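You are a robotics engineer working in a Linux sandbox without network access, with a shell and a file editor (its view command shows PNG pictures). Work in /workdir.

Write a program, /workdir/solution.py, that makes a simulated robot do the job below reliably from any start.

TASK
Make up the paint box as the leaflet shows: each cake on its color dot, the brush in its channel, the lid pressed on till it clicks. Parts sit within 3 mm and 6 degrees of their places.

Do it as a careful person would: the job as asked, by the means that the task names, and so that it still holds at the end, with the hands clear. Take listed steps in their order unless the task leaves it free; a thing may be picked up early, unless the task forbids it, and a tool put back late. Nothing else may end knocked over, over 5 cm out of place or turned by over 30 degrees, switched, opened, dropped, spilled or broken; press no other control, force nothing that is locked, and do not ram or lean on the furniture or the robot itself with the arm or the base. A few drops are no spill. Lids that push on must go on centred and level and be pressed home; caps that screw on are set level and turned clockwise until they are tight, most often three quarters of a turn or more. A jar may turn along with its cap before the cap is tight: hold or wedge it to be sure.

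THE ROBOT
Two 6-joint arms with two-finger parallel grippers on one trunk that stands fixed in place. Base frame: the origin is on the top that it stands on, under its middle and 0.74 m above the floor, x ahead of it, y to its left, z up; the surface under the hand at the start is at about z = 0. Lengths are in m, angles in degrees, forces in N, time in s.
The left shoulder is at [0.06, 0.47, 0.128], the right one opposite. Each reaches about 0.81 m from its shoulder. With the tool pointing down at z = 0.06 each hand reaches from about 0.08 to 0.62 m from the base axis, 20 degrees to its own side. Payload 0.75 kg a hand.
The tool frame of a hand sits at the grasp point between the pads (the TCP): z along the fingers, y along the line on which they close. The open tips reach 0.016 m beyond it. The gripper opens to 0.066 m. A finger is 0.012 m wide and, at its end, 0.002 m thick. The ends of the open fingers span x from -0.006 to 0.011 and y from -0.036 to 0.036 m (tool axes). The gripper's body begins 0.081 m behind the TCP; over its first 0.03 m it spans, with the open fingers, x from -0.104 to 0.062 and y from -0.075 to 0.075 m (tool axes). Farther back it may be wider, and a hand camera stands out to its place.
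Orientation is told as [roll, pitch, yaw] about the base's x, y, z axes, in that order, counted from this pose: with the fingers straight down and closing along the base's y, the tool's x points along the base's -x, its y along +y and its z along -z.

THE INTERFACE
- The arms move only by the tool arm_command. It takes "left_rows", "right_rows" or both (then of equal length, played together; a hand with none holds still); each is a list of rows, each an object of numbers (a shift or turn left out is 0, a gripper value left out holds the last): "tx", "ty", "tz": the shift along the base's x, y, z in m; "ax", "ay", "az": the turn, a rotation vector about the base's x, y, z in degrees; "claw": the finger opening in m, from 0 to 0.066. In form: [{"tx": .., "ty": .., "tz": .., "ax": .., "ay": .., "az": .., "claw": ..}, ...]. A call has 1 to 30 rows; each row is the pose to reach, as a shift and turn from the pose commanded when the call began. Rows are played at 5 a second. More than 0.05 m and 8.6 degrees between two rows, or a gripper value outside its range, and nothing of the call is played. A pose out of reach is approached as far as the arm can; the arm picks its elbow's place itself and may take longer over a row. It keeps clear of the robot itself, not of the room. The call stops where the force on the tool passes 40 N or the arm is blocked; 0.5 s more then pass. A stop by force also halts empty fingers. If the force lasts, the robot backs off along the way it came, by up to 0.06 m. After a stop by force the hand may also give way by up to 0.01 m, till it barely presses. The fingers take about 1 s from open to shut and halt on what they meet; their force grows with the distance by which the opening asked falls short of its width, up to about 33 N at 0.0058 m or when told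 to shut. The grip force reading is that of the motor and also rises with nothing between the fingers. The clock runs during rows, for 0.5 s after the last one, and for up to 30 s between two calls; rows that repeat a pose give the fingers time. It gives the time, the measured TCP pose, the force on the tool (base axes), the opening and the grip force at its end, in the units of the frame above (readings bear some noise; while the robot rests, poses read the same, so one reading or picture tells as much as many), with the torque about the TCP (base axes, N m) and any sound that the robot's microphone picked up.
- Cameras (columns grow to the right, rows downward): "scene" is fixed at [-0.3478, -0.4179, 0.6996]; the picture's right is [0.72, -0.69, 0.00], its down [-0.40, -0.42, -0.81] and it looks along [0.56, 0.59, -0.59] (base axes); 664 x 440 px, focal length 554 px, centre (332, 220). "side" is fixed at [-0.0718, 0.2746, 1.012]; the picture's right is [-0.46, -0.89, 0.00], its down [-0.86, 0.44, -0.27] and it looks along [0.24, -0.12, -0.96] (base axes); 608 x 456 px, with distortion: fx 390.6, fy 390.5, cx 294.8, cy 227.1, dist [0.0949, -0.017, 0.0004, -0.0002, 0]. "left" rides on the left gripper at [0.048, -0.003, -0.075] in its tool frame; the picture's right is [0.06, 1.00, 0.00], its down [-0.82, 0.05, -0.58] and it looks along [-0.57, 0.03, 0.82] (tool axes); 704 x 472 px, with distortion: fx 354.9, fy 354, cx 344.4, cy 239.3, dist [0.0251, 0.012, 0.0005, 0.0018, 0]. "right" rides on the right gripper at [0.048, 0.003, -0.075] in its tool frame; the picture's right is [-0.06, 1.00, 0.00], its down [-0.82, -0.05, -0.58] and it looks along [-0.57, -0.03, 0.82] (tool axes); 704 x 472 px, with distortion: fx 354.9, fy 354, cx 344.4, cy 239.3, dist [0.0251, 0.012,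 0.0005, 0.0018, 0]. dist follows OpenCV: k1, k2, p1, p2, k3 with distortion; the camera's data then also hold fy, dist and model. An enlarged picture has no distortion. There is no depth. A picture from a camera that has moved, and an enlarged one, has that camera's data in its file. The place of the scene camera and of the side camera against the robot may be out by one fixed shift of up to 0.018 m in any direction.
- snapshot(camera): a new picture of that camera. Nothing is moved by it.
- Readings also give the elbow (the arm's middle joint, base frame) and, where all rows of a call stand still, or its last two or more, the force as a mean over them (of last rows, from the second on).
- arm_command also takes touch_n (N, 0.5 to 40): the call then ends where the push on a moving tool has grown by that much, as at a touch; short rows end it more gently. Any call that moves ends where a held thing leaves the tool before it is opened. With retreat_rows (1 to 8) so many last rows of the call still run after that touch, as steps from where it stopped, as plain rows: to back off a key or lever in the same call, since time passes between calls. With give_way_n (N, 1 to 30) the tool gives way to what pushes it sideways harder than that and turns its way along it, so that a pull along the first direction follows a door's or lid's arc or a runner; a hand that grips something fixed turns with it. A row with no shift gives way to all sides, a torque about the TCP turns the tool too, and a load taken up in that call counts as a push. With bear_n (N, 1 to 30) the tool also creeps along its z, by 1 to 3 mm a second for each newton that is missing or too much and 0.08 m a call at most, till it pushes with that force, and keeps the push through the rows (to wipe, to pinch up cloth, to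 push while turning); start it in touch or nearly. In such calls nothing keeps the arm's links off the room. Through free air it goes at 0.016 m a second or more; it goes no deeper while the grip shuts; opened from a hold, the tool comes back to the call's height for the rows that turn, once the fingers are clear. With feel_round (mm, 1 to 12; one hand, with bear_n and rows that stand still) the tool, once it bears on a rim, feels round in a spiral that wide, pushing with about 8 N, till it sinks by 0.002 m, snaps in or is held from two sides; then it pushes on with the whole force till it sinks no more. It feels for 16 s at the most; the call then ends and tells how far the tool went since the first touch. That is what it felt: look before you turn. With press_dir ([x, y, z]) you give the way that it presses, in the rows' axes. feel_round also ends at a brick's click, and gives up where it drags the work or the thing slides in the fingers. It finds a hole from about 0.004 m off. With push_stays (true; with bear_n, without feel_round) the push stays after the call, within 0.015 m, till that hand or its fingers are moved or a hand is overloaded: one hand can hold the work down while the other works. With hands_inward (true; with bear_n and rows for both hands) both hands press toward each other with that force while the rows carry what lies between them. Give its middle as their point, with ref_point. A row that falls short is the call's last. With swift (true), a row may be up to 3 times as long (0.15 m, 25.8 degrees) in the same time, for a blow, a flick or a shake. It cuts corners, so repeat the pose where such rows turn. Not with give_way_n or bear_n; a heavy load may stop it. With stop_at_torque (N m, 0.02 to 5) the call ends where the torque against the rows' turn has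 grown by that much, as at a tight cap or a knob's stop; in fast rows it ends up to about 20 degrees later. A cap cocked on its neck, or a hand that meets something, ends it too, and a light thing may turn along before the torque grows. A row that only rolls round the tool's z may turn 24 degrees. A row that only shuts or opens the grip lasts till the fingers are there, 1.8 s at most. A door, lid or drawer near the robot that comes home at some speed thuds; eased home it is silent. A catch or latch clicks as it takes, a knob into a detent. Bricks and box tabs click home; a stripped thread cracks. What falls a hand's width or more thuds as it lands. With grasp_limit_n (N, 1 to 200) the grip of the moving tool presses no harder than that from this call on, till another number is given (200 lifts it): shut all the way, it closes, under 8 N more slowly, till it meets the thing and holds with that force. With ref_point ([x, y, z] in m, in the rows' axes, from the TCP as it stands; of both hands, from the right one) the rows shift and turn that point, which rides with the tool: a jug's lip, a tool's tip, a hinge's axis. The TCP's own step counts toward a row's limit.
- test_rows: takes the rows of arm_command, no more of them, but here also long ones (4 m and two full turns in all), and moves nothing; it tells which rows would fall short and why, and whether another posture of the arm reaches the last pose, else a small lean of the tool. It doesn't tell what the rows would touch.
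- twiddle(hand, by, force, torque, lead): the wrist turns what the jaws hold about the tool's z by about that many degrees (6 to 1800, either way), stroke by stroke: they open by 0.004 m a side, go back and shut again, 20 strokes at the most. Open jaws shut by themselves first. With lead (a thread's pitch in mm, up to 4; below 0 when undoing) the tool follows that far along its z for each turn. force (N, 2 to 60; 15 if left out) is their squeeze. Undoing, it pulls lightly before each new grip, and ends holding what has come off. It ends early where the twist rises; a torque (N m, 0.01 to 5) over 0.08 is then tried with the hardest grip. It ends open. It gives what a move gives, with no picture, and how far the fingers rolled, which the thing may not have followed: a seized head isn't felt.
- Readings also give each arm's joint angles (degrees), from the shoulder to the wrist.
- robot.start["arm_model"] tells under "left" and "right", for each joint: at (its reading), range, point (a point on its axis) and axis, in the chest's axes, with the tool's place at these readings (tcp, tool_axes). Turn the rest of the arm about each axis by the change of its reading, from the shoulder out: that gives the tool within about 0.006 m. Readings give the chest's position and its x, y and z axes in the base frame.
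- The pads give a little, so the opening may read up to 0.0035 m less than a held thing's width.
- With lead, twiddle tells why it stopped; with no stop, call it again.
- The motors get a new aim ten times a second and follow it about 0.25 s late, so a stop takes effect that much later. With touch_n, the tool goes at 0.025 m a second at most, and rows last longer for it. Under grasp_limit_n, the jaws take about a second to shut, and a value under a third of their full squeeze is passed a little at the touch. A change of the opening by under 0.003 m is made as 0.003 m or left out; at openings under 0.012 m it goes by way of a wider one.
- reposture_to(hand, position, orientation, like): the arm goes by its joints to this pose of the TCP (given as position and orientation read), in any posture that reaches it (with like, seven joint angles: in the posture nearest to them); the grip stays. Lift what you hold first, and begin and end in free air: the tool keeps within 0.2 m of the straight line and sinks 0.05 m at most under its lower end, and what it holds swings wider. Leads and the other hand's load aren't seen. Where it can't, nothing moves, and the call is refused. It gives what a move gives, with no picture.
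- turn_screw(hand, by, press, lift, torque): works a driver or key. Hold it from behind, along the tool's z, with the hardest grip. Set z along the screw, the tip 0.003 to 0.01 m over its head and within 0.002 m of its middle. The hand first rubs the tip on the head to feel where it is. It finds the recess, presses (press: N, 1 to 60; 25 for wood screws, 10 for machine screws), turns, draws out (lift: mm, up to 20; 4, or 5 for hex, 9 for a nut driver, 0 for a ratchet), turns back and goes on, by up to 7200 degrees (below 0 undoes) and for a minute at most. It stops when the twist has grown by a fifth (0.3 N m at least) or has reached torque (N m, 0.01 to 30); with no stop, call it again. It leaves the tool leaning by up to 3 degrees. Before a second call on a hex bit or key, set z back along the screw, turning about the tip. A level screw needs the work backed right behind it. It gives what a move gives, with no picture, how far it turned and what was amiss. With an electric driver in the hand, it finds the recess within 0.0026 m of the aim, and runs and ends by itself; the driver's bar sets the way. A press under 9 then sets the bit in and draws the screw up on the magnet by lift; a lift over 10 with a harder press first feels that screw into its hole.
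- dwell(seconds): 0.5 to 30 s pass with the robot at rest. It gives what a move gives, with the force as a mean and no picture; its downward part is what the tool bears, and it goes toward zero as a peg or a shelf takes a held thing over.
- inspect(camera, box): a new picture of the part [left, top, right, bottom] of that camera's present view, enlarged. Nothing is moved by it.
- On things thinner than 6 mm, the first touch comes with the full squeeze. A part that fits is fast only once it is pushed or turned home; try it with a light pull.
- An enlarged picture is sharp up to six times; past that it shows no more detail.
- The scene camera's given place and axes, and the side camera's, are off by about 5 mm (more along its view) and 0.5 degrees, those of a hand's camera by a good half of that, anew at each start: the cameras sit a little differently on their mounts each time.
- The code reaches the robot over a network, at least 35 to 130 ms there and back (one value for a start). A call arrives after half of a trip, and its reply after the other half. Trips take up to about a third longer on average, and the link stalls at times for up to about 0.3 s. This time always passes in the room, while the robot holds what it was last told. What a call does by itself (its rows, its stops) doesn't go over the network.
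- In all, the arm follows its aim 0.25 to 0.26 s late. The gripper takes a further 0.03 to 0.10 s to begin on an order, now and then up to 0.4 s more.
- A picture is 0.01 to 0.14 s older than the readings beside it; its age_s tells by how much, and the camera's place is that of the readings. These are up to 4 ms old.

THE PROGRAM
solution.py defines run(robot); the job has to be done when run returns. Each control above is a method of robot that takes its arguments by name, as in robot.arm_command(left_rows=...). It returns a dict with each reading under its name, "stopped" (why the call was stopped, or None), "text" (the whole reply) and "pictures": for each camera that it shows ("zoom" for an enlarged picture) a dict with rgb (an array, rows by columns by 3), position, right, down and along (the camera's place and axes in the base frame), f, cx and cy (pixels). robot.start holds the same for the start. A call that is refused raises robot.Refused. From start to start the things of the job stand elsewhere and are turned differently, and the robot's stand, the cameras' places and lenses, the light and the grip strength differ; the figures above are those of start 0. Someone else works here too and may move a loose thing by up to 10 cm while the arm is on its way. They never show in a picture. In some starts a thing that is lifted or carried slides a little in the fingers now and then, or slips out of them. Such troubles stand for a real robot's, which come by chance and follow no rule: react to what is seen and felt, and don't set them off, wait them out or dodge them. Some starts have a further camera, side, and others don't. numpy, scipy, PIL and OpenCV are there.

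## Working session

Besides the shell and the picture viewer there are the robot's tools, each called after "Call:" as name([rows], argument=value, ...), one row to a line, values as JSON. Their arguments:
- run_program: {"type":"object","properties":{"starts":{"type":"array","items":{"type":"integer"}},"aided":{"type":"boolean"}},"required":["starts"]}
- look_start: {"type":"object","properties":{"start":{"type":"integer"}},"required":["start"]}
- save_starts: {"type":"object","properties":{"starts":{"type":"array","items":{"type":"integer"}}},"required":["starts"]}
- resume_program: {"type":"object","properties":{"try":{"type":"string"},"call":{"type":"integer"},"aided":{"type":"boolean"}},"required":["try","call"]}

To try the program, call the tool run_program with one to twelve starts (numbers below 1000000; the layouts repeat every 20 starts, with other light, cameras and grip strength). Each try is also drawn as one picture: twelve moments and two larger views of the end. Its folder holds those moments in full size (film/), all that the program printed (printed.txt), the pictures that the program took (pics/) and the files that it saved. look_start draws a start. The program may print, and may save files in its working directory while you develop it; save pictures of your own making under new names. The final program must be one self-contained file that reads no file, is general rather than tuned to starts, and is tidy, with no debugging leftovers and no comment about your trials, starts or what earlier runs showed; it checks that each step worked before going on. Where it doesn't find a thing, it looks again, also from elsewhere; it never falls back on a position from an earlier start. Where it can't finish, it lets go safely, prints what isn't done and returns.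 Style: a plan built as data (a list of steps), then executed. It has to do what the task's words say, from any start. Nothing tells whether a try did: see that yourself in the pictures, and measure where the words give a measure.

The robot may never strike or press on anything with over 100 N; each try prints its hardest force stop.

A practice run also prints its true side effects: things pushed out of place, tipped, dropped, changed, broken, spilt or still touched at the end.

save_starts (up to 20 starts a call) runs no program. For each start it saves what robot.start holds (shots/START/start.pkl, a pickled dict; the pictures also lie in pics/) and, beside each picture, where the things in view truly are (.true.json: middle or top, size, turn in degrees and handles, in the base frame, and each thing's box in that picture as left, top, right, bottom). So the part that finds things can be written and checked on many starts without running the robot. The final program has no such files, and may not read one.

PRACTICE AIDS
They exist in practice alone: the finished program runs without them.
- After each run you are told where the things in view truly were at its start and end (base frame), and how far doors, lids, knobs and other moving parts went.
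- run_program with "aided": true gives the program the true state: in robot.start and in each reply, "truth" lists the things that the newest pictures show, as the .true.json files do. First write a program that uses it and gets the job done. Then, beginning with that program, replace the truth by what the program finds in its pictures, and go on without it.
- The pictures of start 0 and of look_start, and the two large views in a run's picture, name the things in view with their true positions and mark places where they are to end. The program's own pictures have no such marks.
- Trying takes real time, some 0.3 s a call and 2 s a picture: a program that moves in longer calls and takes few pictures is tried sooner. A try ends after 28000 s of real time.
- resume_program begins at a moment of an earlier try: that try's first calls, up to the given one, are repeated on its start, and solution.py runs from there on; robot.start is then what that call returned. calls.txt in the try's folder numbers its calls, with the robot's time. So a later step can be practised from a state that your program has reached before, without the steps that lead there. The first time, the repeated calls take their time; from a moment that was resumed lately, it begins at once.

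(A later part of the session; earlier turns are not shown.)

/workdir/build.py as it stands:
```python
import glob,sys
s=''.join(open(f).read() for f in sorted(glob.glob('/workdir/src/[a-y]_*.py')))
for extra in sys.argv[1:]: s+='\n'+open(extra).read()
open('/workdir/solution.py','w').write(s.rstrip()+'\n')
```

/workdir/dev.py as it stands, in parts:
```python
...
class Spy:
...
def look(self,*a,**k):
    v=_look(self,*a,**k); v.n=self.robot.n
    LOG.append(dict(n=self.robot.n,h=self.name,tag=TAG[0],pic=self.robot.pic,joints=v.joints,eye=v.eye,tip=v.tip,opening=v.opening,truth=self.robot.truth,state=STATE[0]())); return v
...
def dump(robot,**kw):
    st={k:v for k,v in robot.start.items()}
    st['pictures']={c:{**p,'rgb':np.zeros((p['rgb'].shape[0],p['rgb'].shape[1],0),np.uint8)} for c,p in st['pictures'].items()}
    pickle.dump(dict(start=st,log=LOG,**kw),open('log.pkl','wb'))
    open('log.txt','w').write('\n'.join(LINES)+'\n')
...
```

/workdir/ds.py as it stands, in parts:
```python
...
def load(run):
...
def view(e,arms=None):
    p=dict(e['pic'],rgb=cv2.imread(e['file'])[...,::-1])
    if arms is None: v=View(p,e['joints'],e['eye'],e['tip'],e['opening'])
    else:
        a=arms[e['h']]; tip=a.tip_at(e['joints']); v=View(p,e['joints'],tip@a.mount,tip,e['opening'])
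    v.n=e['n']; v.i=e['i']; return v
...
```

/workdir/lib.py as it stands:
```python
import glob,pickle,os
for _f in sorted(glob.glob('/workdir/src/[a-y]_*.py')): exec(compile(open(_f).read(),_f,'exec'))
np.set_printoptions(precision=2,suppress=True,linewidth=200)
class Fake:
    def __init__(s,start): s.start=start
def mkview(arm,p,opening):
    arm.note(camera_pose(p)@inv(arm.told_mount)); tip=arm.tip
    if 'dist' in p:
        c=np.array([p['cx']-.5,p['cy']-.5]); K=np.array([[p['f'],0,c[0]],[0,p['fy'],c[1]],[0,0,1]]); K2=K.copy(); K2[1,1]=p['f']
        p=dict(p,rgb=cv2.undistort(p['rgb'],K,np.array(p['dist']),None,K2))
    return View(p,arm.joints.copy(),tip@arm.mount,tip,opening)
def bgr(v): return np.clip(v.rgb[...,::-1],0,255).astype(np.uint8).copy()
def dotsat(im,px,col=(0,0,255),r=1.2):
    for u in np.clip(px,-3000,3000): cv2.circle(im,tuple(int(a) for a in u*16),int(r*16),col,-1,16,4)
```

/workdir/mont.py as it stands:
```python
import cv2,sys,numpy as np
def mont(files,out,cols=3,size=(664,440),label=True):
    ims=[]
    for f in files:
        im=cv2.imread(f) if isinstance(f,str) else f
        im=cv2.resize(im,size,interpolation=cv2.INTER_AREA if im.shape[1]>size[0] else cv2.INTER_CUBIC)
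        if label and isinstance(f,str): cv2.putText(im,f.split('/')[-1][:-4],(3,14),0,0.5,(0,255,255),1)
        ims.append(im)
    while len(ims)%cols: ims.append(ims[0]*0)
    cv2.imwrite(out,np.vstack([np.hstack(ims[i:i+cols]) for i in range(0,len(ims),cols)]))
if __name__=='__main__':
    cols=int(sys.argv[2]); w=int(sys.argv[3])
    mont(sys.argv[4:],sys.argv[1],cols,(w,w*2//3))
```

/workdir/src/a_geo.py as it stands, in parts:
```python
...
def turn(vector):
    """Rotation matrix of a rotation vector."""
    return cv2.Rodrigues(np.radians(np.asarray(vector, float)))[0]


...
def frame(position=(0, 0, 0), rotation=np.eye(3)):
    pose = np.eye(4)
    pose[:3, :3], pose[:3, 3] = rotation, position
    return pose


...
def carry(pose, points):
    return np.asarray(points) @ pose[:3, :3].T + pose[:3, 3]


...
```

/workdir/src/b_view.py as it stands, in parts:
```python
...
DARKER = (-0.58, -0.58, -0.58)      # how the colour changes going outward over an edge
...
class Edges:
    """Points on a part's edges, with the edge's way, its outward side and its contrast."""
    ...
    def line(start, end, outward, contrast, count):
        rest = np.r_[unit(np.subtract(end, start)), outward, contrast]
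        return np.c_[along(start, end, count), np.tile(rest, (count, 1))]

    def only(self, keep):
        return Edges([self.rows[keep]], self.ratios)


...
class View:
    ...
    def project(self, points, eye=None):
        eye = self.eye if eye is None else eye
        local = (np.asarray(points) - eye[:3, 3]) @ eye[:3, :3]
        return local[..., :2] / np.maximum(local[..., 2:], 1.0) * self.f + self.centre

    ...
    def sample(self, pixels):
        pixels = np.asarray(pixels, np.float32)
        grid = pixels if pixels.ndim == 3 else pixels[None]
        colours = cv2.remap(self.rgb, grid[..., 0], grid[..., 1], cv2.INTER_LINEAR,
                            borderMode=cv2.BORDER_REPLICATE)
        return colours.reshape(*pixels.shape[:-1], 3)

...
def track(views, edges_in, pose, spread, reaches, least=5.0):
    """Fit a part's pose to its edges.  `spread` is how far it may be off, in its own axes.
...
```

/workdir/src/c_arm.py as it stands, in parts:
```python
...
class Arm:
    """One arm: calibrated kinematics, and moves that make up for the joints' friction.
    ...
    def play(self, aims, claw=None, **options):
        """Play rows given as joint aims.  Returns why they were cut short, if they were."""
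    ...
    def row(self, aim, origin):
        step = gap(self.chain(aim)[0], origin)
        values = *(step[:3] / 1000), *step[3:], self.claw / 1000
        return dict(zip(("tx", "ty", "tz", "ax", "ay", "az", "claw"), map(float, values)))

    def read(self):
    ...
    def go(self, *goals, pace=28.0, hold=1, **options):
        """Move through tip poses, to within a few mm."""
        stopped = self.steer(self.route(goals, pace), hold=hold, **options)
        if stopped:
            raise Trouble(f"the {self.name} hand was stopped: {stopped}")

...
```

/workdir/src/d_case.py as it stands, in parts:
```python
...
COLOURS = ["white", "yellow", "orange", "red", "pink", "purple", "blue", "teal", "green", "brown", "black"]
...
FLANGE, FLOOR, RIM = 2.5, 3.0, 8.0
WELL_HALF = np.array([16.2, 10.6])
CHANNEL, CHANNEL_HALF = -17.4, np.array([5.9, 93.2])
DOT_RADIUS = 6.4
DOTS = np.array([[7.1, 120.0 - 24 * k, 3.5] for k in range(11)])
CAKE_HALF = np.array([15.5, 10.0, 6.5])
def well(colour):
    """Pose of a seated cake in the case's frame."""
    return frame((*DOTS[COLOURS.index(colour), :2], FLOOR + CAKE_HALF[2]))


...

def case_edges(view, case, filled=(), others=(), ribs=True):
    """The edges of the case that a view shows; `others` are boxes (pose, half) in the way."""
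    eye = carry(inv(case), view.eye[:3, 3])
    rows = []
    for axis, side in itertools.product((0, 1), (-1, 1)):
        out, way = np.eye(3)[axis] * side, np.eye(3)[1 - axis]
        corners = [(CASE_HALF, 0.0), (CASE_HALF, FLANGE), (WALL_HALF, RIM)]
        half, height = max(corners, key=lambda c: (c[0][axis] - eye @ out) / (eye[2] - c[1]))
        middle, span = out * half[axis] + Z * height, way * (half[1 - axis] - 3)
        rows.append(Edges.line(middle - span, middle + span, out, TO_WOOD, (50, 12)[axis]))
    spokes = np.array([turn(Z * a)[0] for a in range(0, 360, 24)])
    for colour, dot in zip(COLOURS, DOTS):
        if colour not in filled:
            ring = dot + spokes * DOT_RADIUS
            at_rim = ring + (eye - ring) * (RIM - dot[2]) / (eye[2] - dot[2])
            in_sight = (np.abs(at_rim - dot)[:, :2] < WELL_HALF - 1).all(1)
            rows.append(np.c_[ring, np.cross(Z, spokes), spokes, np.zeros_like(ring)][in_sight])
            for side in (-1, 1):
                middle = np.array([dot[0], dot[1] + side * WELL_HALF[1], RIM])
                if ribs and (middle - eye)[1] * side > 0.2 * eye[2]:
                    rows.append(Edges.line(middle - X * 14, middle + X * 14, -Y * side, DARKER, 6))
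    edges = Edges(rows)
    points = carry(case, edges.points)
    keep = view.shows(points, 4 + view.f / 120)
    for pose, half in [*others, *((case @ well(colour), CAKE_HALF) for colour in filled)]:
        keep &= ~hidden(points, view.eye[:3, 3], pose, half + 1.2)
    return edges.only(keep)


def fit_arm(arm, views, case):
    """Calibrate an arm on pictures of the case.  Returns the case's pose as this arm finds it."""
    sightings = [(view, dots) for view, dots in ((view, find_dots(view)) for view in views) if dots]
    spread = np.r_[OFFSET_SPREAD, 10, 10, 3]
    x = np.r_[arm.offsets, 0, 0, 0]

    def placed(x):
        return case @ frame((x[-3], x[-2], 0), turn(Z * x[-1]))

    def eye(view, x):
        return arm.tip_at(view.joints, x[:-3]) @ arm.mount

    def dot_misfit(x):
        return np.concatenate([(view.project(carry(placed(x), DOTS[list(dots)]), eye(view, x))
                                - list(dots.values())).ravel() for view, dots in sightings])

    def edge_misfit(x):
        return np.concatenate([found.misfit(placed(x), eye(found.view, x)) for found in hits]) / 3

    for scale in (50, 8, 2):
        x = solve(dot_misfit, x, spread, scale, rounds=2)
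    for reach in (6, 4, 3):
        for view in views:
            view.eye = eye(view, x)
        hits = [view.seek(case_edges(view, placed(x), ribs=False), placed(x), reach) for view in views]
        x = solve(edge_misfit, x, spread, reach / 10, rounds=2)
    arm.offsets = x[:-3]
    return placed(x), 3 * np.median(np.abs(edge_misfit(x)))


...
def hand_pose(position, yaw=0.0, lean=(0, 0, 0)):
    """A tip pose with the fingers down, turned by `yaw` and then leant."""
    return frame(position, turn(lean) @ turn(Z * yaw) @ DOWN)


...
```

```bash
cd /workdir && cut -c1-190 runs/007_start22/log.txt | head -130
```

```text
  17|  7 left calibrated 0.99 0.50
  42| 19 right calibrated 0.99 0.34
  50| 23 found ['black', 'blue', 'brown', 'green', 'orange', 'pink', 'purple', 'red', 'teal', 'white', 'yellow']
  50| 23 pink right [387.19 -301.08 16.75]
  52| 24   see pink [387.62 -300.90 16.02] tilt 0.13 score 1.00
  55| 25   see pink [387.74 -300.84 15.64] tilt 0.38 score 1.03
  56| 25       settle [0.87 -1.02 -4.31] [-0.21 -0.06 -0.08] [0.00 0.69 0.00 -0.45 -0.38 0.44]
  58| 25       settle [2.37 1.81 0.41] [0.31 -0.31 0.10] [0.00 0.00 -0.00 0.05 -0.77 -0.15]
  59| 25   grasp off [0.54 0.40 0.15 -0.12 0.12 0.15] lean 4.76 axis 0
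  60| 25   held 30.10
  62| 26   grip [-0.13 0.02 0.48] [-0.36 0.02 0.75 -0.27 -1.54 0.33] 0.99
  65| 27   grip [0.24 0.11 -0.06] [0.37 0.08 -0.54 0.05 0.41 -0.11] 0.85
  65| 27   case [0.32 -0.31 -0.27 -0.05 0.01 -0.05] 0.67
  65| 27       settle [-0.24 0.89 -9.91] [0.15 0.10 -0.05] [0.00 1.07 -0.00 0.15 -0.68 0.06]
  66| 27   settled True [-0.14 -0.08 -0.86 0.33 -0.09 0.28]
  67| 28   grip [0.59 0.17 -0.60] [0.35 0.07 -0.54 -0.00 0.89 -0.06] 0.85
  67| 28   case [0.29 -0.40 -0.52 -0.07 0.01 -0.01] 0.70
  67| 28       settle [1.04 0.92 -3.43] [1.21 -0.24 0.24] [0.00 0.36 0.00 -0.15 -0.51 -0.17]
  68| 28       settle [-0.15 0.16 0.11] [1.22 -0.12 -0.07] [0.00 0.00 0.00 0.05 0.00 0.00]
  69| 28       settle [0.20 0.67 1.53] [1.22 -0.23 -0.08] [0.00 -0.18 0.00 0.00 -0.09 0.11]
  70| 28       settle [0.97 0.09 3.86] [1.02 -0.13 -0.23] [0.00 -0.42 -0.00 -0.22 0.10 0.28]
  71| 28       settle [0.92 2.47 4.31] [1.50 -0.02 0.18] [0.00 -0.51 0.00 0.04 -0.41 -0.18]
  72| 28       settle [1.21 2.05 4.07] [1.21 -0.03 -0.05] [0.00 -0.48 0.00 -0.07 -0.36 0.07]
  73| 28       settle [0.26 1.66 0.69] [0.60 0.37 -0.11] [0.00 -0.00 -0.00 0.11 -0.42 0.09]
  74| 28       settle [1.11 2.21 2.49] [0.70 0.27 -0.01] [0.00 -0.30 0.00 0.00 -0.48 0.00]
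  75| 28   settled False [1.15 1.40 3.46 0.40 0.26 -0.04]
  76| 28   sunk [1.96 2.56 -1.85 0.60 0.05 -0.04] [-0.30 0.40 1.00]
  81| 30   seated [0.00 0.00 0.00 0.00 0.00 0.00] 0.00
  81| 30 blue right [171.27 -295.31 6.17]
  82| 30    [test_rows] every row is in reach
  84| 31   see blue [172.05 -294.73 10.89] tilt 29.58 score 0.87
  85| 31    [test_rows] every row is in reach
  86| 31    [arm_command] right hand out of reach, approached as far as the arm can: row 5 (row 5: the arm would meet the robot's body; short by 0.006 m and 3.0 degrees)
  86| 31 TROUBLE the right hand was stopped: out of reach
  87| 31 red right [273.91 -311.07 14.10]
  89| 32   see red [274.10 -310.28 15.23] tilt 0.15 score 0.88
  91| 33   see red [274.18 -310.23 14.91] tilt 0.35 score 1.04
  92| 33       settle [0.21 -0.09 -4.37] [-0.17 0.26 -0.20] [0.00 0.92 0.00 -0.07 -0.47 0.24]
  93| 33       settle [-1.28 -0.19 1.24] [0.18 -0.01 0.06] [0.00 -0.29 0.00 0.21 0.43 -0.19]
  95| 33   grasp off [-0.39 1.02 0.43 0.23 -0.11 0.44] lean 0.21 axis 0
  96| 33   held 0.00
  98| 33 TROUBLE the fingers closed to 0 mm on the red cake
  99| 33 green right [343.28 -283.29 7.63]
 101| 34   see green [342.91 -282.62 14.50] tilt 0.09 score 1.01
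 103| 35   see green [342.93 -282.67 14.74] tilt 0.12 score 1.04
 104| 35       settle [-1.01 -1.28 -4.09] [-0.09 0.27 0.06] [0.00 0.66 0.00 -0.16 0.07 0.00]
 106| 35       settle [2.73 2.54 1.93] [0.41 -0.45 -0.22] [0.00 0.00 -0.48 0.22 -0.06 0.09]
 107| 35   grasp off [-0.27 -0.60 -0.77 -0.13 0.05 0.00] lean 0.07 axis 0
 108| 35   held 30.10
 110| 36   grip [0.90 -0.01 1.19] [0.90 -0.01 0.91 0.10 -0.66 -0.11] 0.99
 114| 37   grip [1.38 -0.02 -0.14] [0.48 -0.02 -1.32 -0.07 -0.17 0.05] 0.97
 114| 37   case [-0.16 0.01 -0.00 0.00 0.00 0.05] 0.18
 114| 37       settle [2.26 2.79 -9.89] [-0.24 -0.20 -0.30] [0.00 1.31 0.00 -0.16 -1.51 0.38]
 115| 37       settle [-1.03 -1.96 -2.64] [-0.82 0.28 0.03] [0.00 0.36 0.00 0.00 0.40 0.00]
 116| 37       settle [1.16 0.99 1.28] [0.07 -0.34 0.04] [0.00 0.00 -0.23 -0.14 0.00 0.00]
 117| 37       settle [-0.61 0.29 0.84] [-0.02 0.06 -0.06] [0.00 -0.11 0.00 0.19 0.07 0.00]
 118| 37       settle [0.29 -1.69 0.79] [-0.54 -0.12 0.32] [0.00 0.00 -0.00 -0.32 0.34 -0.17]
 119| 37   settled True [-0.44 0.33 0.61 0.08 0.06 -0.05]
 120| 38   grip [1.34 0.00 0.09] [-0.04 0.03 0.22 -0.02 0.20 0.01] 0.90
 120| 38   case [0.03 0.25 -0.09 -0.00 -0.00 0.03] 0.18
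 120| 38       settle [0.96 1.25 -1.38] [0.22 -0.06 -0.02] [0.00 0.18 0.00 -0.06 -0.49 0.00]
 121| 38       settle [-1.25 -0.91 -0.90] [-0.03 0.25 -0.07] [0.00 0.12 0.00 0.18 0.30 0.00]
 122| 38       settle [0.33 -1.25 -0.93] [-0.03 -0.15 0.03] [0.00 0.13 0.00 -0.26 0.17 0.09]
 123| 38       settle [-0.45 0.53 -0.48] [0.48 0.04 -0.15] [0.00 0.00 0.00 0.19 -0.06 0.06]
 124| 38       settle [-0.22 -0.68 -0.79] [0.16 -0.04 0.34] [0.00 0.00 0.00 0.00 0.18 -0.39]
 125| 38       settle [0.27 0.01 -0.93] [0.36 -0.14 0.15] [0.00 0.00 0.00 -0.06 0.00 -0.18]
 126| 38       settle [-0.29 -0.58 -1.20] [0.19 -0.07 -0.35] [0.00 0.16 -0.00 0.00 0.08 0.33]
 127| 38       settle [0.15 -0.33 -1.10] [0.28 -0.16 -0.25] [0.00 0.13 -0.00 -0.09 0.00 0.27]
 128| 38   settled False [0.69 -0.32 1.21 0.46 -0.35 0.15]
 129| 38   sunk [-0.38 -1.53 -4.69 0.47 -0.26 0.04] [-0.30 -1.60 5.90]
 134| 40   seated [-0.20 -0.48 -0.01 -0.02 -0.00 -0.32] 0.37
 134| 40 purple left [200.95 177.33 7.16]
 137| 41   see purple [201.90 177.95 13.71] tilt 0.19 score 1.02
 139| 42   see purple [201.54 177.85 14.52] tilt 0.14 score 0.95
 140| 42       settle [0.34 -0.34 -4.97] [0.04 -0.10 -0.19] [0.00 0.85 -0.00 -0.05 -0.53 -0.16]
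 142| 42       settle [2.16 -0.45 0.00] [-0.08 -0.29 -0.11] [0.00 0.00 0.00 -0.57 -0.35 0.24]
 143| 42   grasp off [0.33 -0.73 0.08 -0.19 0.14 -0.10] lean 0.12 axis 0
 144| 42   held 30.10
 146| 43   grip [-0.26 0.09 0.33] [0.50 0.09 0.91 -0.13 5.30 0.14] 0.94
 149| 44   grip [-0.02 0.01 -0.11] [0.24 -0.08 -0.44 0.07 -0.30 -0.10] 0.99
 149| 44   case [-2.77 -1.63 -0.06 0.01 -0.00 -0.60] 0.30
 149| 44       settle [-2.48 -0.65 -10.73] [0.47 0.08 -0.45] [0.00 1.14 0.00 0.68 -0.38 -0.63]
 150| 44       settle [-0.74 -1.39 1.48] [-0.12 -0.75 -0.15] [0.00 -0.00 -0.21 0.33 0.00 -0.24]
 151| 44       settle [0.03 -0.06 1.80] [0.19 -0.86 -0.23] [0.00 -0.00 -0.35 0.00 0.45 -0.23]
 152| 44       settle [0.02 0.23 1.90] [0.17 -0.86 0.06] [0.00 -0.20 0.00 -0.05 0.15 0.07]
 153| 44       settle [0.23 -1.54 1.69] [-0.22 -0.95 -0.04] [0.00 -0.00 -0.30 0.10 0.00 -0.08]
 154| 44       settle [0.22 0.98 -0.99] [0.36 -0.86 0.36] [0.00 -0.00 0.16 -0.18 0.00 0.39]
 155| 44       settle [0.65 -0.43 1.01] [0.08 -0.96 -0.03] [0.00 0.00 -0.15 -0.12 0.00 0.00]
 156| 44       settle [-1.36 3.17 -3.52] [0.78 -0.57 -0.07] [0.00 -0.00 0.67 0.00 0.00 -0.09]
 157| 44   settled False [1.15 -2.43 2.60 -0.42 -1.05 -0.04]
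 158| 45   grip [-4.19 0.02 6.12] [-4.17 0.00 6.23 -0.05 -15.65 0.17] 0.83
 158| 45   case [-2.31 -3.85 0.36 -0.02 -0.00 0.92] 0.61
 159| 45    [arm_command] left hand out of reach, approached as far as the arm can: row 5 (row 5: the arm would meet the robot's body; short by 0.006 m and 0.0 degrees)
 159| 45 TROUBLE the left hand was stopped: out of reach
 160| 45 orange left [316.62 187.20 15.86]
 162| 46   see orange [317.06 186.75 15.67] tilt 0.33 score 0.97
 164| 47   see orange [317.07 186.77 15.64] tilt 0.53 score 1.04
 165| 47       settle [1.80 -0.33 -2.51] [0.19 -0.11 -0.04] [0.00 0.39 -0.00 -0.34 -0.55 0.15]
 167| 47       settle [0.65 1.10 0.65] [0.13 -0.25 0.22] [0.00 0.00 -0.15 -0.39 0.35 0.43]
 168| 47   grasp off [-0.57 -0.23 0.64 -0.18 0.02 -0.27] lean 0.20 axis 0
 169| 47   held 30.10
 171| 48   grip [0.72 0.08 -0.61] [0.14 0.08 0.51 0.03 -1.20 -0.01] 0.99
 174| 49   grip [1.02 -0.08 -1.47] [0.30 -0.16 -0.86 0.05 6.22 -0.05] 0.88
 174| 49   case [0.45 -0.45 -0.05 -0.00 -0.00 -0.22] 0.16
 174| 49       settle [0.42 -0.45 -12.04] [-5.82 -0.18 -0.29] [0.00 0.00 2.44 0.00 -3.73 -0.27]
 175| 49       settle [0.13 -0.70 -0.29] [-4.87 0.40 0.04] [0.00 0.00 0.00 0.10 -0.24 0.00]
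 176| 49       settle [0.44 2.30 -0.30] [-4.07 0.28 0.06] [-0.17 -0.00 0.00 0.00 0.41 -0.09]
 177| 49       settle [0.47 -1.95 0.46] [-4.90 -0.09 0.46] [0.00 0.00 0.00 0.16 -0.57 0.40]
 178| 49       settle [-1.04 1.47 0.58] [-4.17 0.27 -0.33] [0.00 -0.33 0.40 0.12 0.00 -0.38]
 179| 49       settle [0.34 -0.61 3.09] [-4.38 0.18 0.08] [0.00 -0.38 -0.00 0.00 -0.05 0.09]
 180| 49       settle [0.00 1.06 2.81] [-3.97 0.38 0.08] [-0.31 -0.55 0.33 0.62 0.00 0.00]
 181| 49       settle [1.68 0.53 -0.57] [-3.57 -0.24 -0.39] [-0.20 -0.00 0.00 0.00 -0.13 -0.59]
 182| 49   settled False [-0.91 -0.65 -0.87 -3.50 -0.13 0.21]
 183| 50   grip [1.31 -0.10 -1.66] [0.29 -0.02 -0.20 0.04 -5.30 0.01] 0.88
 183| 50   case [0.07 -0.55 -0.02 -0.00 0.00 0.02] 0.17
 183| 50       settle [-1.00 0.73 -2.96] [1.91 -0.22 0.46] [0.00 0.35 -0.00 0.14 0.12 0.41]
 184| 50       settle [0.63 -1.24 -3.13] [1.32 -0.48 -0.16] [0.00 0.37 0.00 -0.00 -0.54 -0.15]
 185| 50       settle [-0.75 1.21 -2.82] [1.91 -0.19 0.16] [0.00 0.34 0.00 0.00 0.21 0.20]
 186| 50       settle [0.23 -0.37 -1.04] [1.43 -0.38 -0.34] [0.00 0.13 -0.00 -0.00 -0.17 -0.35]
 187| 50       settle [-0.20 0.37 1.06] [1.51 -0.39 0.26] [0.00 -0.12 -0.00 0.00 0.17 0.26]
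 188| 50       settle [-0.16 0.49 1.06] [1.53 -0.39 -0.24] [0.00 -0.12 0.00 0.00 0.20 -0.27]
 189| 50       settle [0.29 -0.07 0.95] [1.41 -0.39 0.26] [0.00 -0.11 -0.00 -0.07 0.00 0.30]
 190| 50       settle [0.46 -0.10 0.85] [1.33 -0.48 -0.24] [0.00 -0.11 0.00 -0.10 0.00 -0.21]
 191| 50   settled False [0.52 -1.21 0.61 1.02 -0.28 0.25]
 192| 50   sunk [1.27 -1.03 -5.50 0.82 -0.38 0.14] [0.50 -0.50 5.00]
 197| 52   seated [0.02 1.21 -0.03 0.00 -0.00 -0.71] 0.23
 197| 52 teal left [417.45 258.34 11.97]
 199| 53   see teal [418.32 257.03 11.37] tilt 20.30 score 0.72
 202| 54   see teal [418.24 257.48 12.92] tilt 20.91 score 0.89
 203| 54       settle [0.97 -1.73 -4.05] [-0.02 0.17 -0.17] [0.00 0.63 -0.00 0.25 -0.75 -0.35]
```

```bash
cd /workdir && cat > t.py <<'E'
exec(open('ds.py').read())
d,arms=load('runs/007_start22'); ims=[]
for i in (27,28,29,30,37,39,40,44,49):
    e=d['log'][i]; v=view(e); im=bgr(v); st=e['state']
    E=case_edges(v,st['case'],st['filled']); dotsat(im,v.project(carry(st['case'],E.points)),(0,0,255),1.5); ims.append(im)
mont(ims,'v/a.png',3,(660,440))
E
python3 t.py
```

```text
(no output)
```

View /workdir/v/a.png

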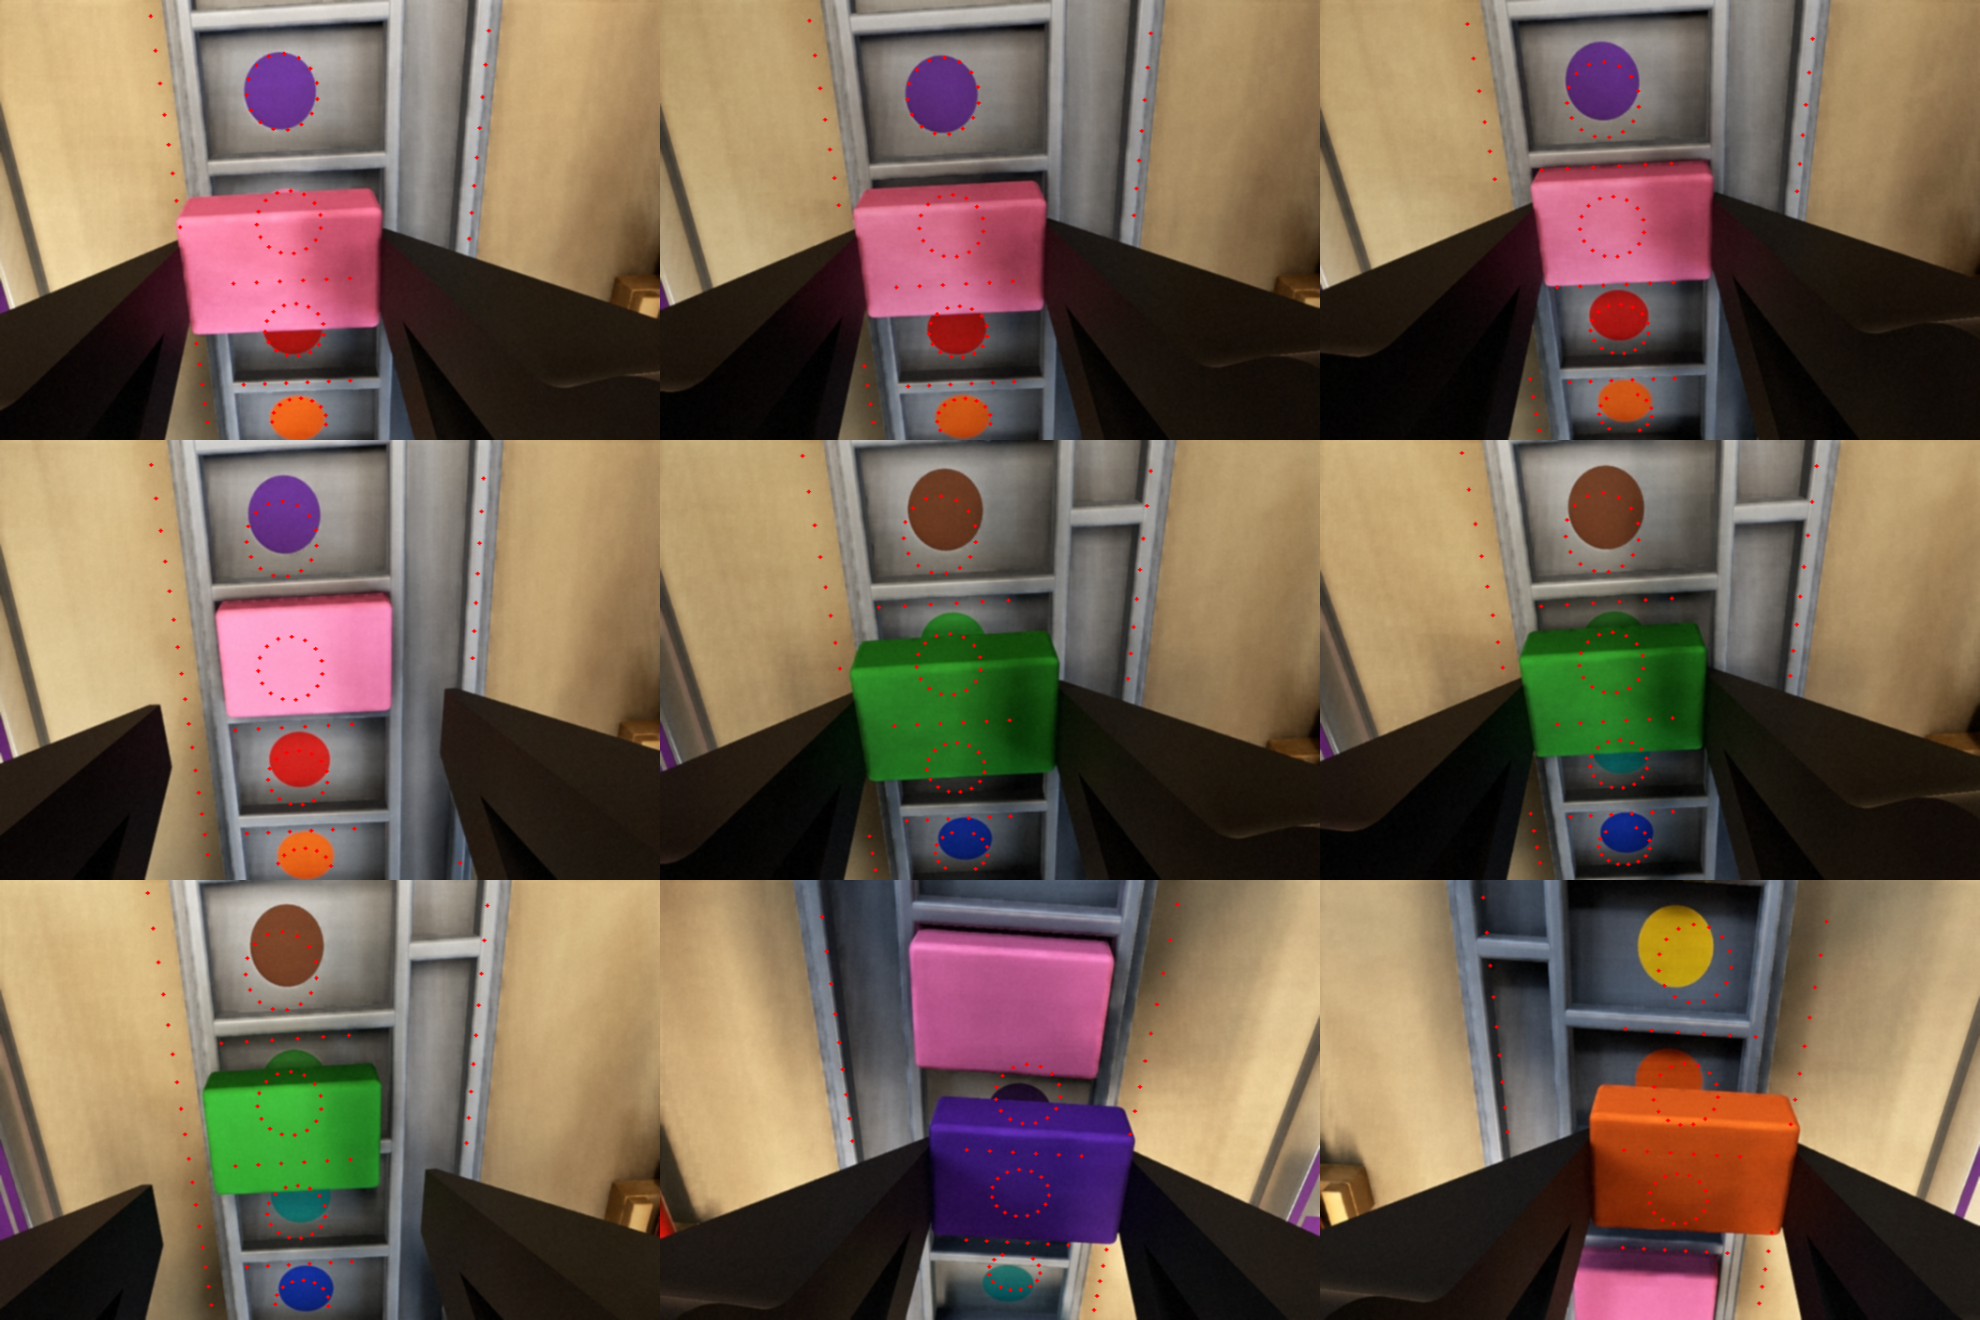

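```bash
cd /workdir && grep -n "dot" cal.py | head -8; cat > t.py <<'E'
exec(open('ds.py').read())
def ortho(v,case,z,x0,x1,y0,y1,k):
    xs=np.arange(x0,x1,1/k); ys=np.arange(y1,y0,-1/k); g=np.stack(np.broadcast_arrays(xs[None],ys[:,None],z),-1)
    im=np.clip(v.sample(v.project(carry(case,g)))[...,::-1],0,255).astype(np.uint8).copy(); return im
def grid(im,x0,y1,k,xs,ys):
    for x in xs: im[::4,int(round((x-x0)*k))]=(0,0,255)
    for y in ys:
        r=int(round((y1-y)*k))
        if 0<=r<len(im): im[r,::4]=(0,0,255)
    return im
d,arms=load('runs/007_start22'); ims=[]
# case from dots only, with the dots 2.8 off the wells' middles
DOTS[:,0]+=2.8
def dots_only(v,p):
    E=case_edges(v,p,['pink']); return E.only(np.abs(E.points[:,2]-3.5)<.01)
for i,yc in ((27,5),(37,-95),(49,90)):
    e=d['log'][i]; v=view(e); st=e['state']; c=st['case']@frame((-2.8,0,0))
    best=max((track([v],lambda v,p:case_edges(v,p,['pink','green','orange']),c@frame((a,b,0)),[2,2,.2,.1,.1,1],(3,2,1,.6)) for a in(-2,0,2) for b in(-4,0,4)),key=lambda r:r[1]); c=best[0]; print(best[1])
    ys=[y+s*10.6 for y in DOTS[:,1] for s in(-1,1)]+[93.2,-93.2]
    ims.append(grid(ortho(v,c,RIM,-33,33,yc-33,yc+33,10),-33,yc+33,10,[-25.6,-23.3,-11.5,-9.1,23.3,25.6,-29,29],ys))
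cv2.imwrite('v/a.png',np.hstack(ims))
E
python3 t.py
```

```text
32:def dots(g): return np.array([[g['wx'],(5-i)*g['pitch'],g['fl']] for i in range(11)])
34:    B=blobs(v); D=dots(G0); C0=inv(v.T)@case; best=None
53:    for d in dots(g):
55:            o=np.array([np.cos(a),np.sin(a),0]); P.append(d+o*g['r']); N.append(o); K.append('dot')
71:    ok[(K=='dot')&((abs(up[:,0]-g['wx'])>15.5)|(abs(up[:,1]-np.round(P[:,1]/24)*24)>10))]=False
79:    sc=-d.mean(2); isd=K=='dot'; fl=(K=='ft')|(K=='fb')
89:        if it<2 and len(ks)>2: m=np.isin(K[i],('dot','ft','fb')); i,uv,n=i[m],uv[m],n[m]
0.8
0.726027397260274
0.5423728813559322
```

View /workdir/v/a.png

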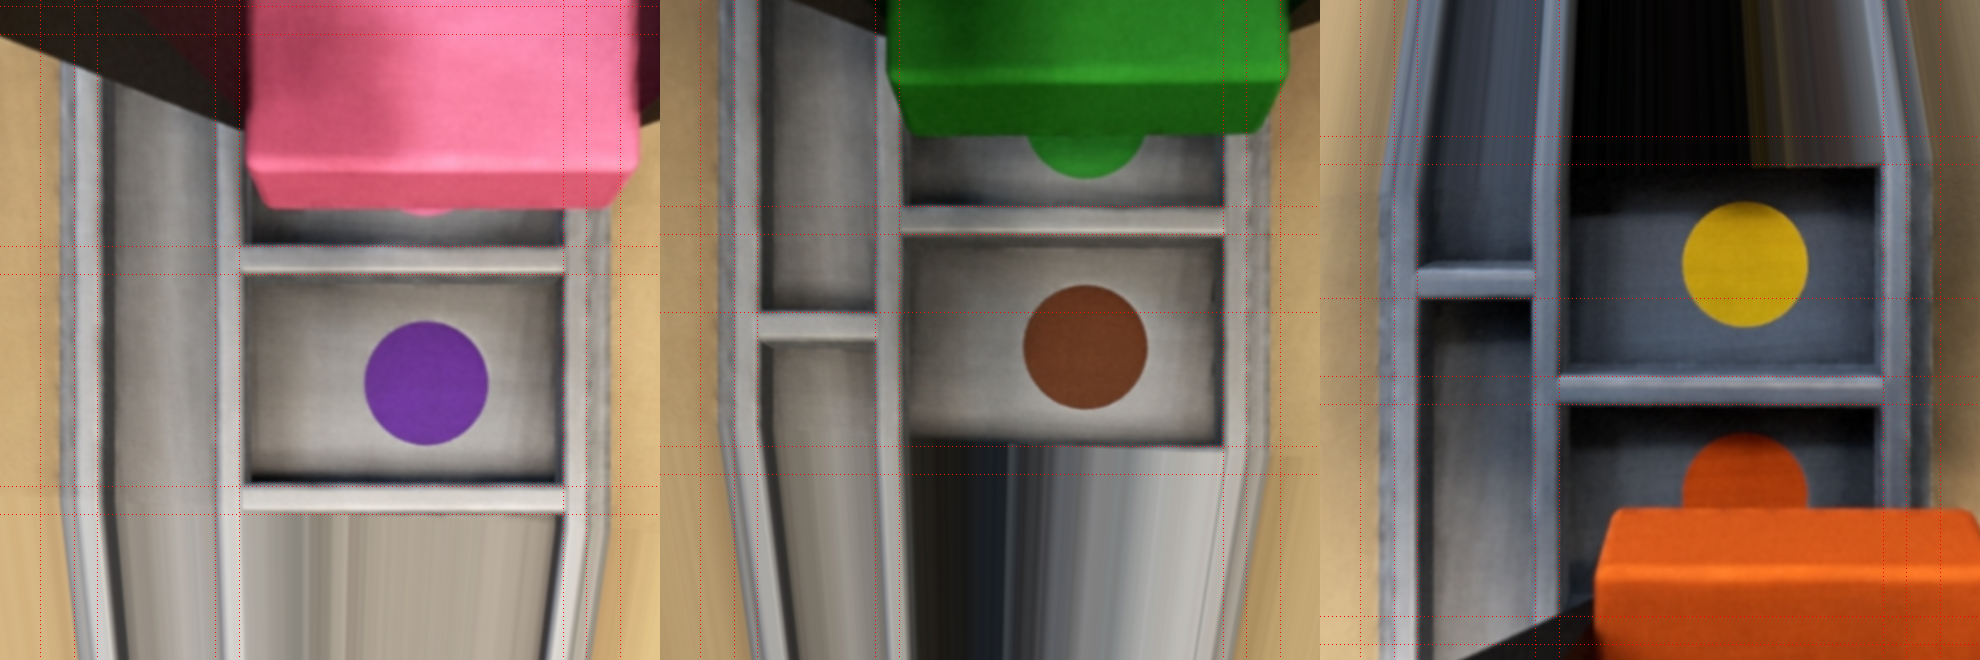

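```bash
cd /workdir && python3 - <<'E'
s=open('src/d_case.py').read()
s=s.replace("WELL_HALF = np.array([16.2, 10.6])","WELLS, WELL_HALF = 7.1, np.array([16.2, 10.6])")
s=s.replace("DOTS = np.array([[7.1, 120.0","DOTS = np.array([[9.9, 120.0")
s=s.replace("frame((*DOTS[COLOURS.index(colour), :2], FLOOR + CAKE_HALF[2]))","frame((WELLS, DOTS[COLOURS.index(colour), 1], FLOOR + CAKE_HALF[2]))")
a=s.index("    spokes = np.array"); b=s.index("    edges = Edges(rows)\n    points = carry(case")
s=s[:a]+'''    spokes = np.array([turn(Z * a)[0] for a in range(0, 360, 15)])
    for colour, dot in zip(COLOURS, DOTS):
        if colour not in filled:
            middle = np.array([WELLS, dot[1], RIM])
            ring = dot + spokes * DOT_RADIUS
            at_rim = ring + (eye - ring) * (RIM - dot[2]) / (eye[2] - dot[2])
            in_sight = (np.abs(at_rim - middle)[:, :2] < WELL_HALF - 1).all(1)
            rows.append(np.c_[ring, np.cross(Z, spokes), spokes, np.zeros_like(ring)][in_sight])
            rows += rim_edges(middle, WELL_HALF, (8, 5)) if rims else []
    rows += rim_edges(np.array([CHANNEL, 0, RIM]), CHANNEL_HALF, (6, 30)) if rims else []
'''+s[b:]
s=s.replace("def case_edges(view, case, filled=(), others=(), ribs=True):",'''def rim_edges(middle, half, counts):
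    """The four edges round a hollow in the case; it is darker inside."""
    return [Edges.line(middle + out * half[1 - axis] - way * (half[axis] - 1.5),
                       middle + out * half[1 - axis] + way * (half[axis] - 1.5), -out, DARKER, counts[axis])
            for axis, way, across in ((0, X, Y), (1, Y, X)) for out in (across, -across)]


def case_edges(view, case, filled=(), others=(), rims=True):''').replace("ribs=False","rims=False")
open('src/d_case.py','w').write(s)
E
cat > x3.py <<'E'
def run(robot):
    robot=Spy(robot); arms=[Arm(robot,'left'),Arm(robot,'right')]; R=[]
    arms[1].go(hand_pose((230,-370,200)))
    for arm in arms:
        s=arm.side
        arm.go(hand_pose((279,s*(-30 if s>0 else 100),90),-90*s),hold=2)
        a0=arm.aim.copy(); st=np.array([.06,.16,.11,.06,.07,.07])
        seq=list(range(0,15))+list(range(13,-15,-1))+list(range(-13,8))+[7,7,7]
        for k in seq:
            arm.play([a0+st*k]*2); q=arm.joints.copy(); v=arm.look(np.array([[279,0,10.]]),1)
            R.append((s,k,arm.aim.copy(),q,arm.joints.copy()))
        arm.go(hand_pose((230,s*370,200)))
    pickle.dump(R,open('id.pkl','wb'))
E
python3 build.py dev.py x3.py
```

```text
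(no output)
```

Call:
run_program(starts=[22,23], aided=true)

```text
start 22: the program ran to its end; ended at 163 s after 273 calls; force stops 0; side effects: none; picture: runs/008_start22/film.png
truly, at the start (base frame, m): paint cake middle [0.268, 0.348, 0.007], turned 148.0 degrees; paint cake middle [0.216, -0.242, 0.016], turned 11.0 degrees; paint cake middle [0.316, 0.187, 0.016], turned -174.0 degrees; paint cake middle [0.274, -0.31, 0.016], turned -149.0 degrees; paint cake middle [0.388, -0.3, 0.016], turned 145.0 degrees; paint cake middle [0.201, 0.178, 0.016], turned -48.0 degrees; paint cake middle [0.172, -0.295, 0.01], turned 21.0 degrees; paint cake middle [0.417, 0.258, 0.012], turned -92.0 degrees; paint cake middle [0.343, -0.282, 0.016], turned 155.0 degrees; paint cake middle [0.355, 0.155, 0.016], turned 175.0 degrees; paint cake middle [0.347, 0.287, 0.007], turned 120.0 degrees; paint brush middle [0.202, -0.03, 0.022], turned -90.0 degrees; paint case lid middle [0.363, -0.03, 0.018], turned -90.0 degrees; paint kit board middle [0.297, -0.03, 0.011], turned -90.0 degrees; paint case middle [0.272, -0.03, 0.013], turned -90.0 degrees; paint box leaflet middle [0.567, -0.111, 0.133], turned -103.0 degrees
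truly, at the end (base frame, m): paint cake middle [0.268, 0.348, 0.007], turned 148.0 degrees; paint cake middle [0.216, -0.242, 0.016], turned 11.0 degrees; paint cake middle [0.316, 0.187, 0.016], turned -174.0 degrees; paint cake middle [0.274, -0.31, 0.016], turned -149.0 degrees; paint cake middle [0.388, -0.3, 0.016], turned 145.0 degrees; paint cake middle [0.201, 0.178, 0.016], turned -48.0 degrees; paint cake middle [0.172, -0.295, 0.01], turned 21.0 degrees; paint cake middle [0.417, 0.258, 0.012], turned -92.0 degrees; paint cake middle [0.343, -0.282, 0.016], turned 155.0 degrees; paint cake middle [0.355, 0.155, 0.016], turned 175.0 degrees; paint cake middle [0.347, 0.287, 0.007], turned 120.0 degrees; paint brush middle [0.202, -0.03, 0.022], turned -90.0 degrees; paint case lid middle [0.363, -0.03, 0.018], turned -90.0 degrees; day cup middle [0.28, -0.403, 0.015], turned -90.0 degrees; day cup middle [0.21, -0.424, 0.015], turned -90.0 degrees; timer battery middle [0.36, -0.417, 0.029], turned -90.0 degrees

start 23: the program ran to its end; ended at 157 s after 273 calls; force stops 0; side effects: none; picture: runs/008_start23/film.png
truly, at the start (base frame, m): paint cake middle [0.194, 0.274, 0.014], turned -177.0 degrees; paint cake middle [0.227, -0.233, 0.016], turned 126.0 degrees; paint cake middle [0.299, 0.22, 0.016], turned -177.0 degrees; paint cake middle [0.425, -0.265, 0.007], turned -12.0 degrees; paint cake middle [0.328, -0.269, 0.016], turned 43.0 degrees; paint cake middle [0.191, 0.18, 0.016], turned -114.0 degrees; paint cake middle [0.281, -0.316, 0.016], turned 103.0 degrees; paint cake middle [0.42, 0.222, 0.007], turned -3.0 degrees; paint cake middle [0.353, -0.224, 0.016], turned 74.0 degrees; paint cake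 middle [0.199, 0.122, 0.016], turned -159.0 degrees; paint cake middle [0.244, 0.152, 0.016], turned 102.0 degrees; paint brush middle [0.202, -0.03, 0.022], turned -90.0 degrees; paint case lid middle [0.363, -0.03, 0.018], turned -90.0 degrees; paint case middle [0.272, -0.03, 0.013], turned -90.0 degrees; paint kit board middle [0.297, -0.03, 0.011], turned -90.0 degrees; paint box leaflet middle [0.558, 0.01, 0.133], turned -94.0 degrees
truly, at the end (base frame, m): paint cake middle [0.194, 0.274, 0.014], turned -177.0 degrees; paint cake middle [0.227, -0.233, 0.016], turned 126.0 degrees; paint cake middle [0.299, 0.22, 0.016], turned -177.0 degrees; paint cake middle [0.425, -0.265, 0.007], turned -12.0 degrees; paint cake middle [0.328, -0.269, 0.016], turned 43.0 degrees; paint cake middle [0.191, 0.18, 0.016], turned -114.0 degrees; paint cake middle [0.281, -0.316, 0.016], turned 103.0 degrees; paint cake middle [0.42, 0.222, 0.007], turned -3.0 degrees; paint cake middle [0.353, -0.224, 0.016], turned 74.0 degrees; paint cake middle [0.199, 0.122, 0.016], turned -159.0 degrees; paint cake middle [0.244, 0.152, 0.016], turned 102.0 degrees; paint brush middle [0.202, -0.03, 0.022], turned -90.0 degrees; paint case lid middle [0.363, -0.03, 0.018], turned -90.0 degrees; day cup middle [0.28, -0.403, 0.015], turned -90.0 degrees; day cup middle [0.21, -0.424, 0.015], turned -90.0 degrees; timer battery middle [0.36, -0.417, 0.029], turned -90.0 degrees
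```

```bash
cd /workdir && cat > t.py <<'E'
import pickle,numpy as np,cv2
W,H=330,260; rows=[]
for r in ('22','23'):
    R=pickle.load(open(f'runs/008_start{r}/id.pkl','rb'))
    for s in (1,-1):
        A=np.array([x[2] for x in R if x[0]==s]); Q=np.array([x[4] for x in R if x[0]==s]); row=[]
        for j in range(6):
            im=np.full((H,W,3),255,np.uint8); a=A[:,j]-A[0,j]; q=Q[:,j]-Q[0,j]; m=abs(a).max()*1.05
            P=np.c_[W/2+a/m*W/2,H/2-(q-(q.max()+q.min())/2)/m*H/2].astype(np.int32)
            cv2.polylines(im,[P],False,(200,120,0),1,16)
            for p in P: cv2.circle(im,tuple(map(int,p)),2,(0,0,200),-1)
            cv2.putText(im,f'{r} {s} j{j+1} +-{m:.2f}',(3,14),0,.45,(0,0,0),1); cv2.rectangle(im,(0,0),(W,H),(0,0,0)); row.append(im)
        rows.append(np.hstack(row))
cv2.imwrite('v/a.png',np.vstack(rows))
E
python3 t.py
```

```text
(no output)
```

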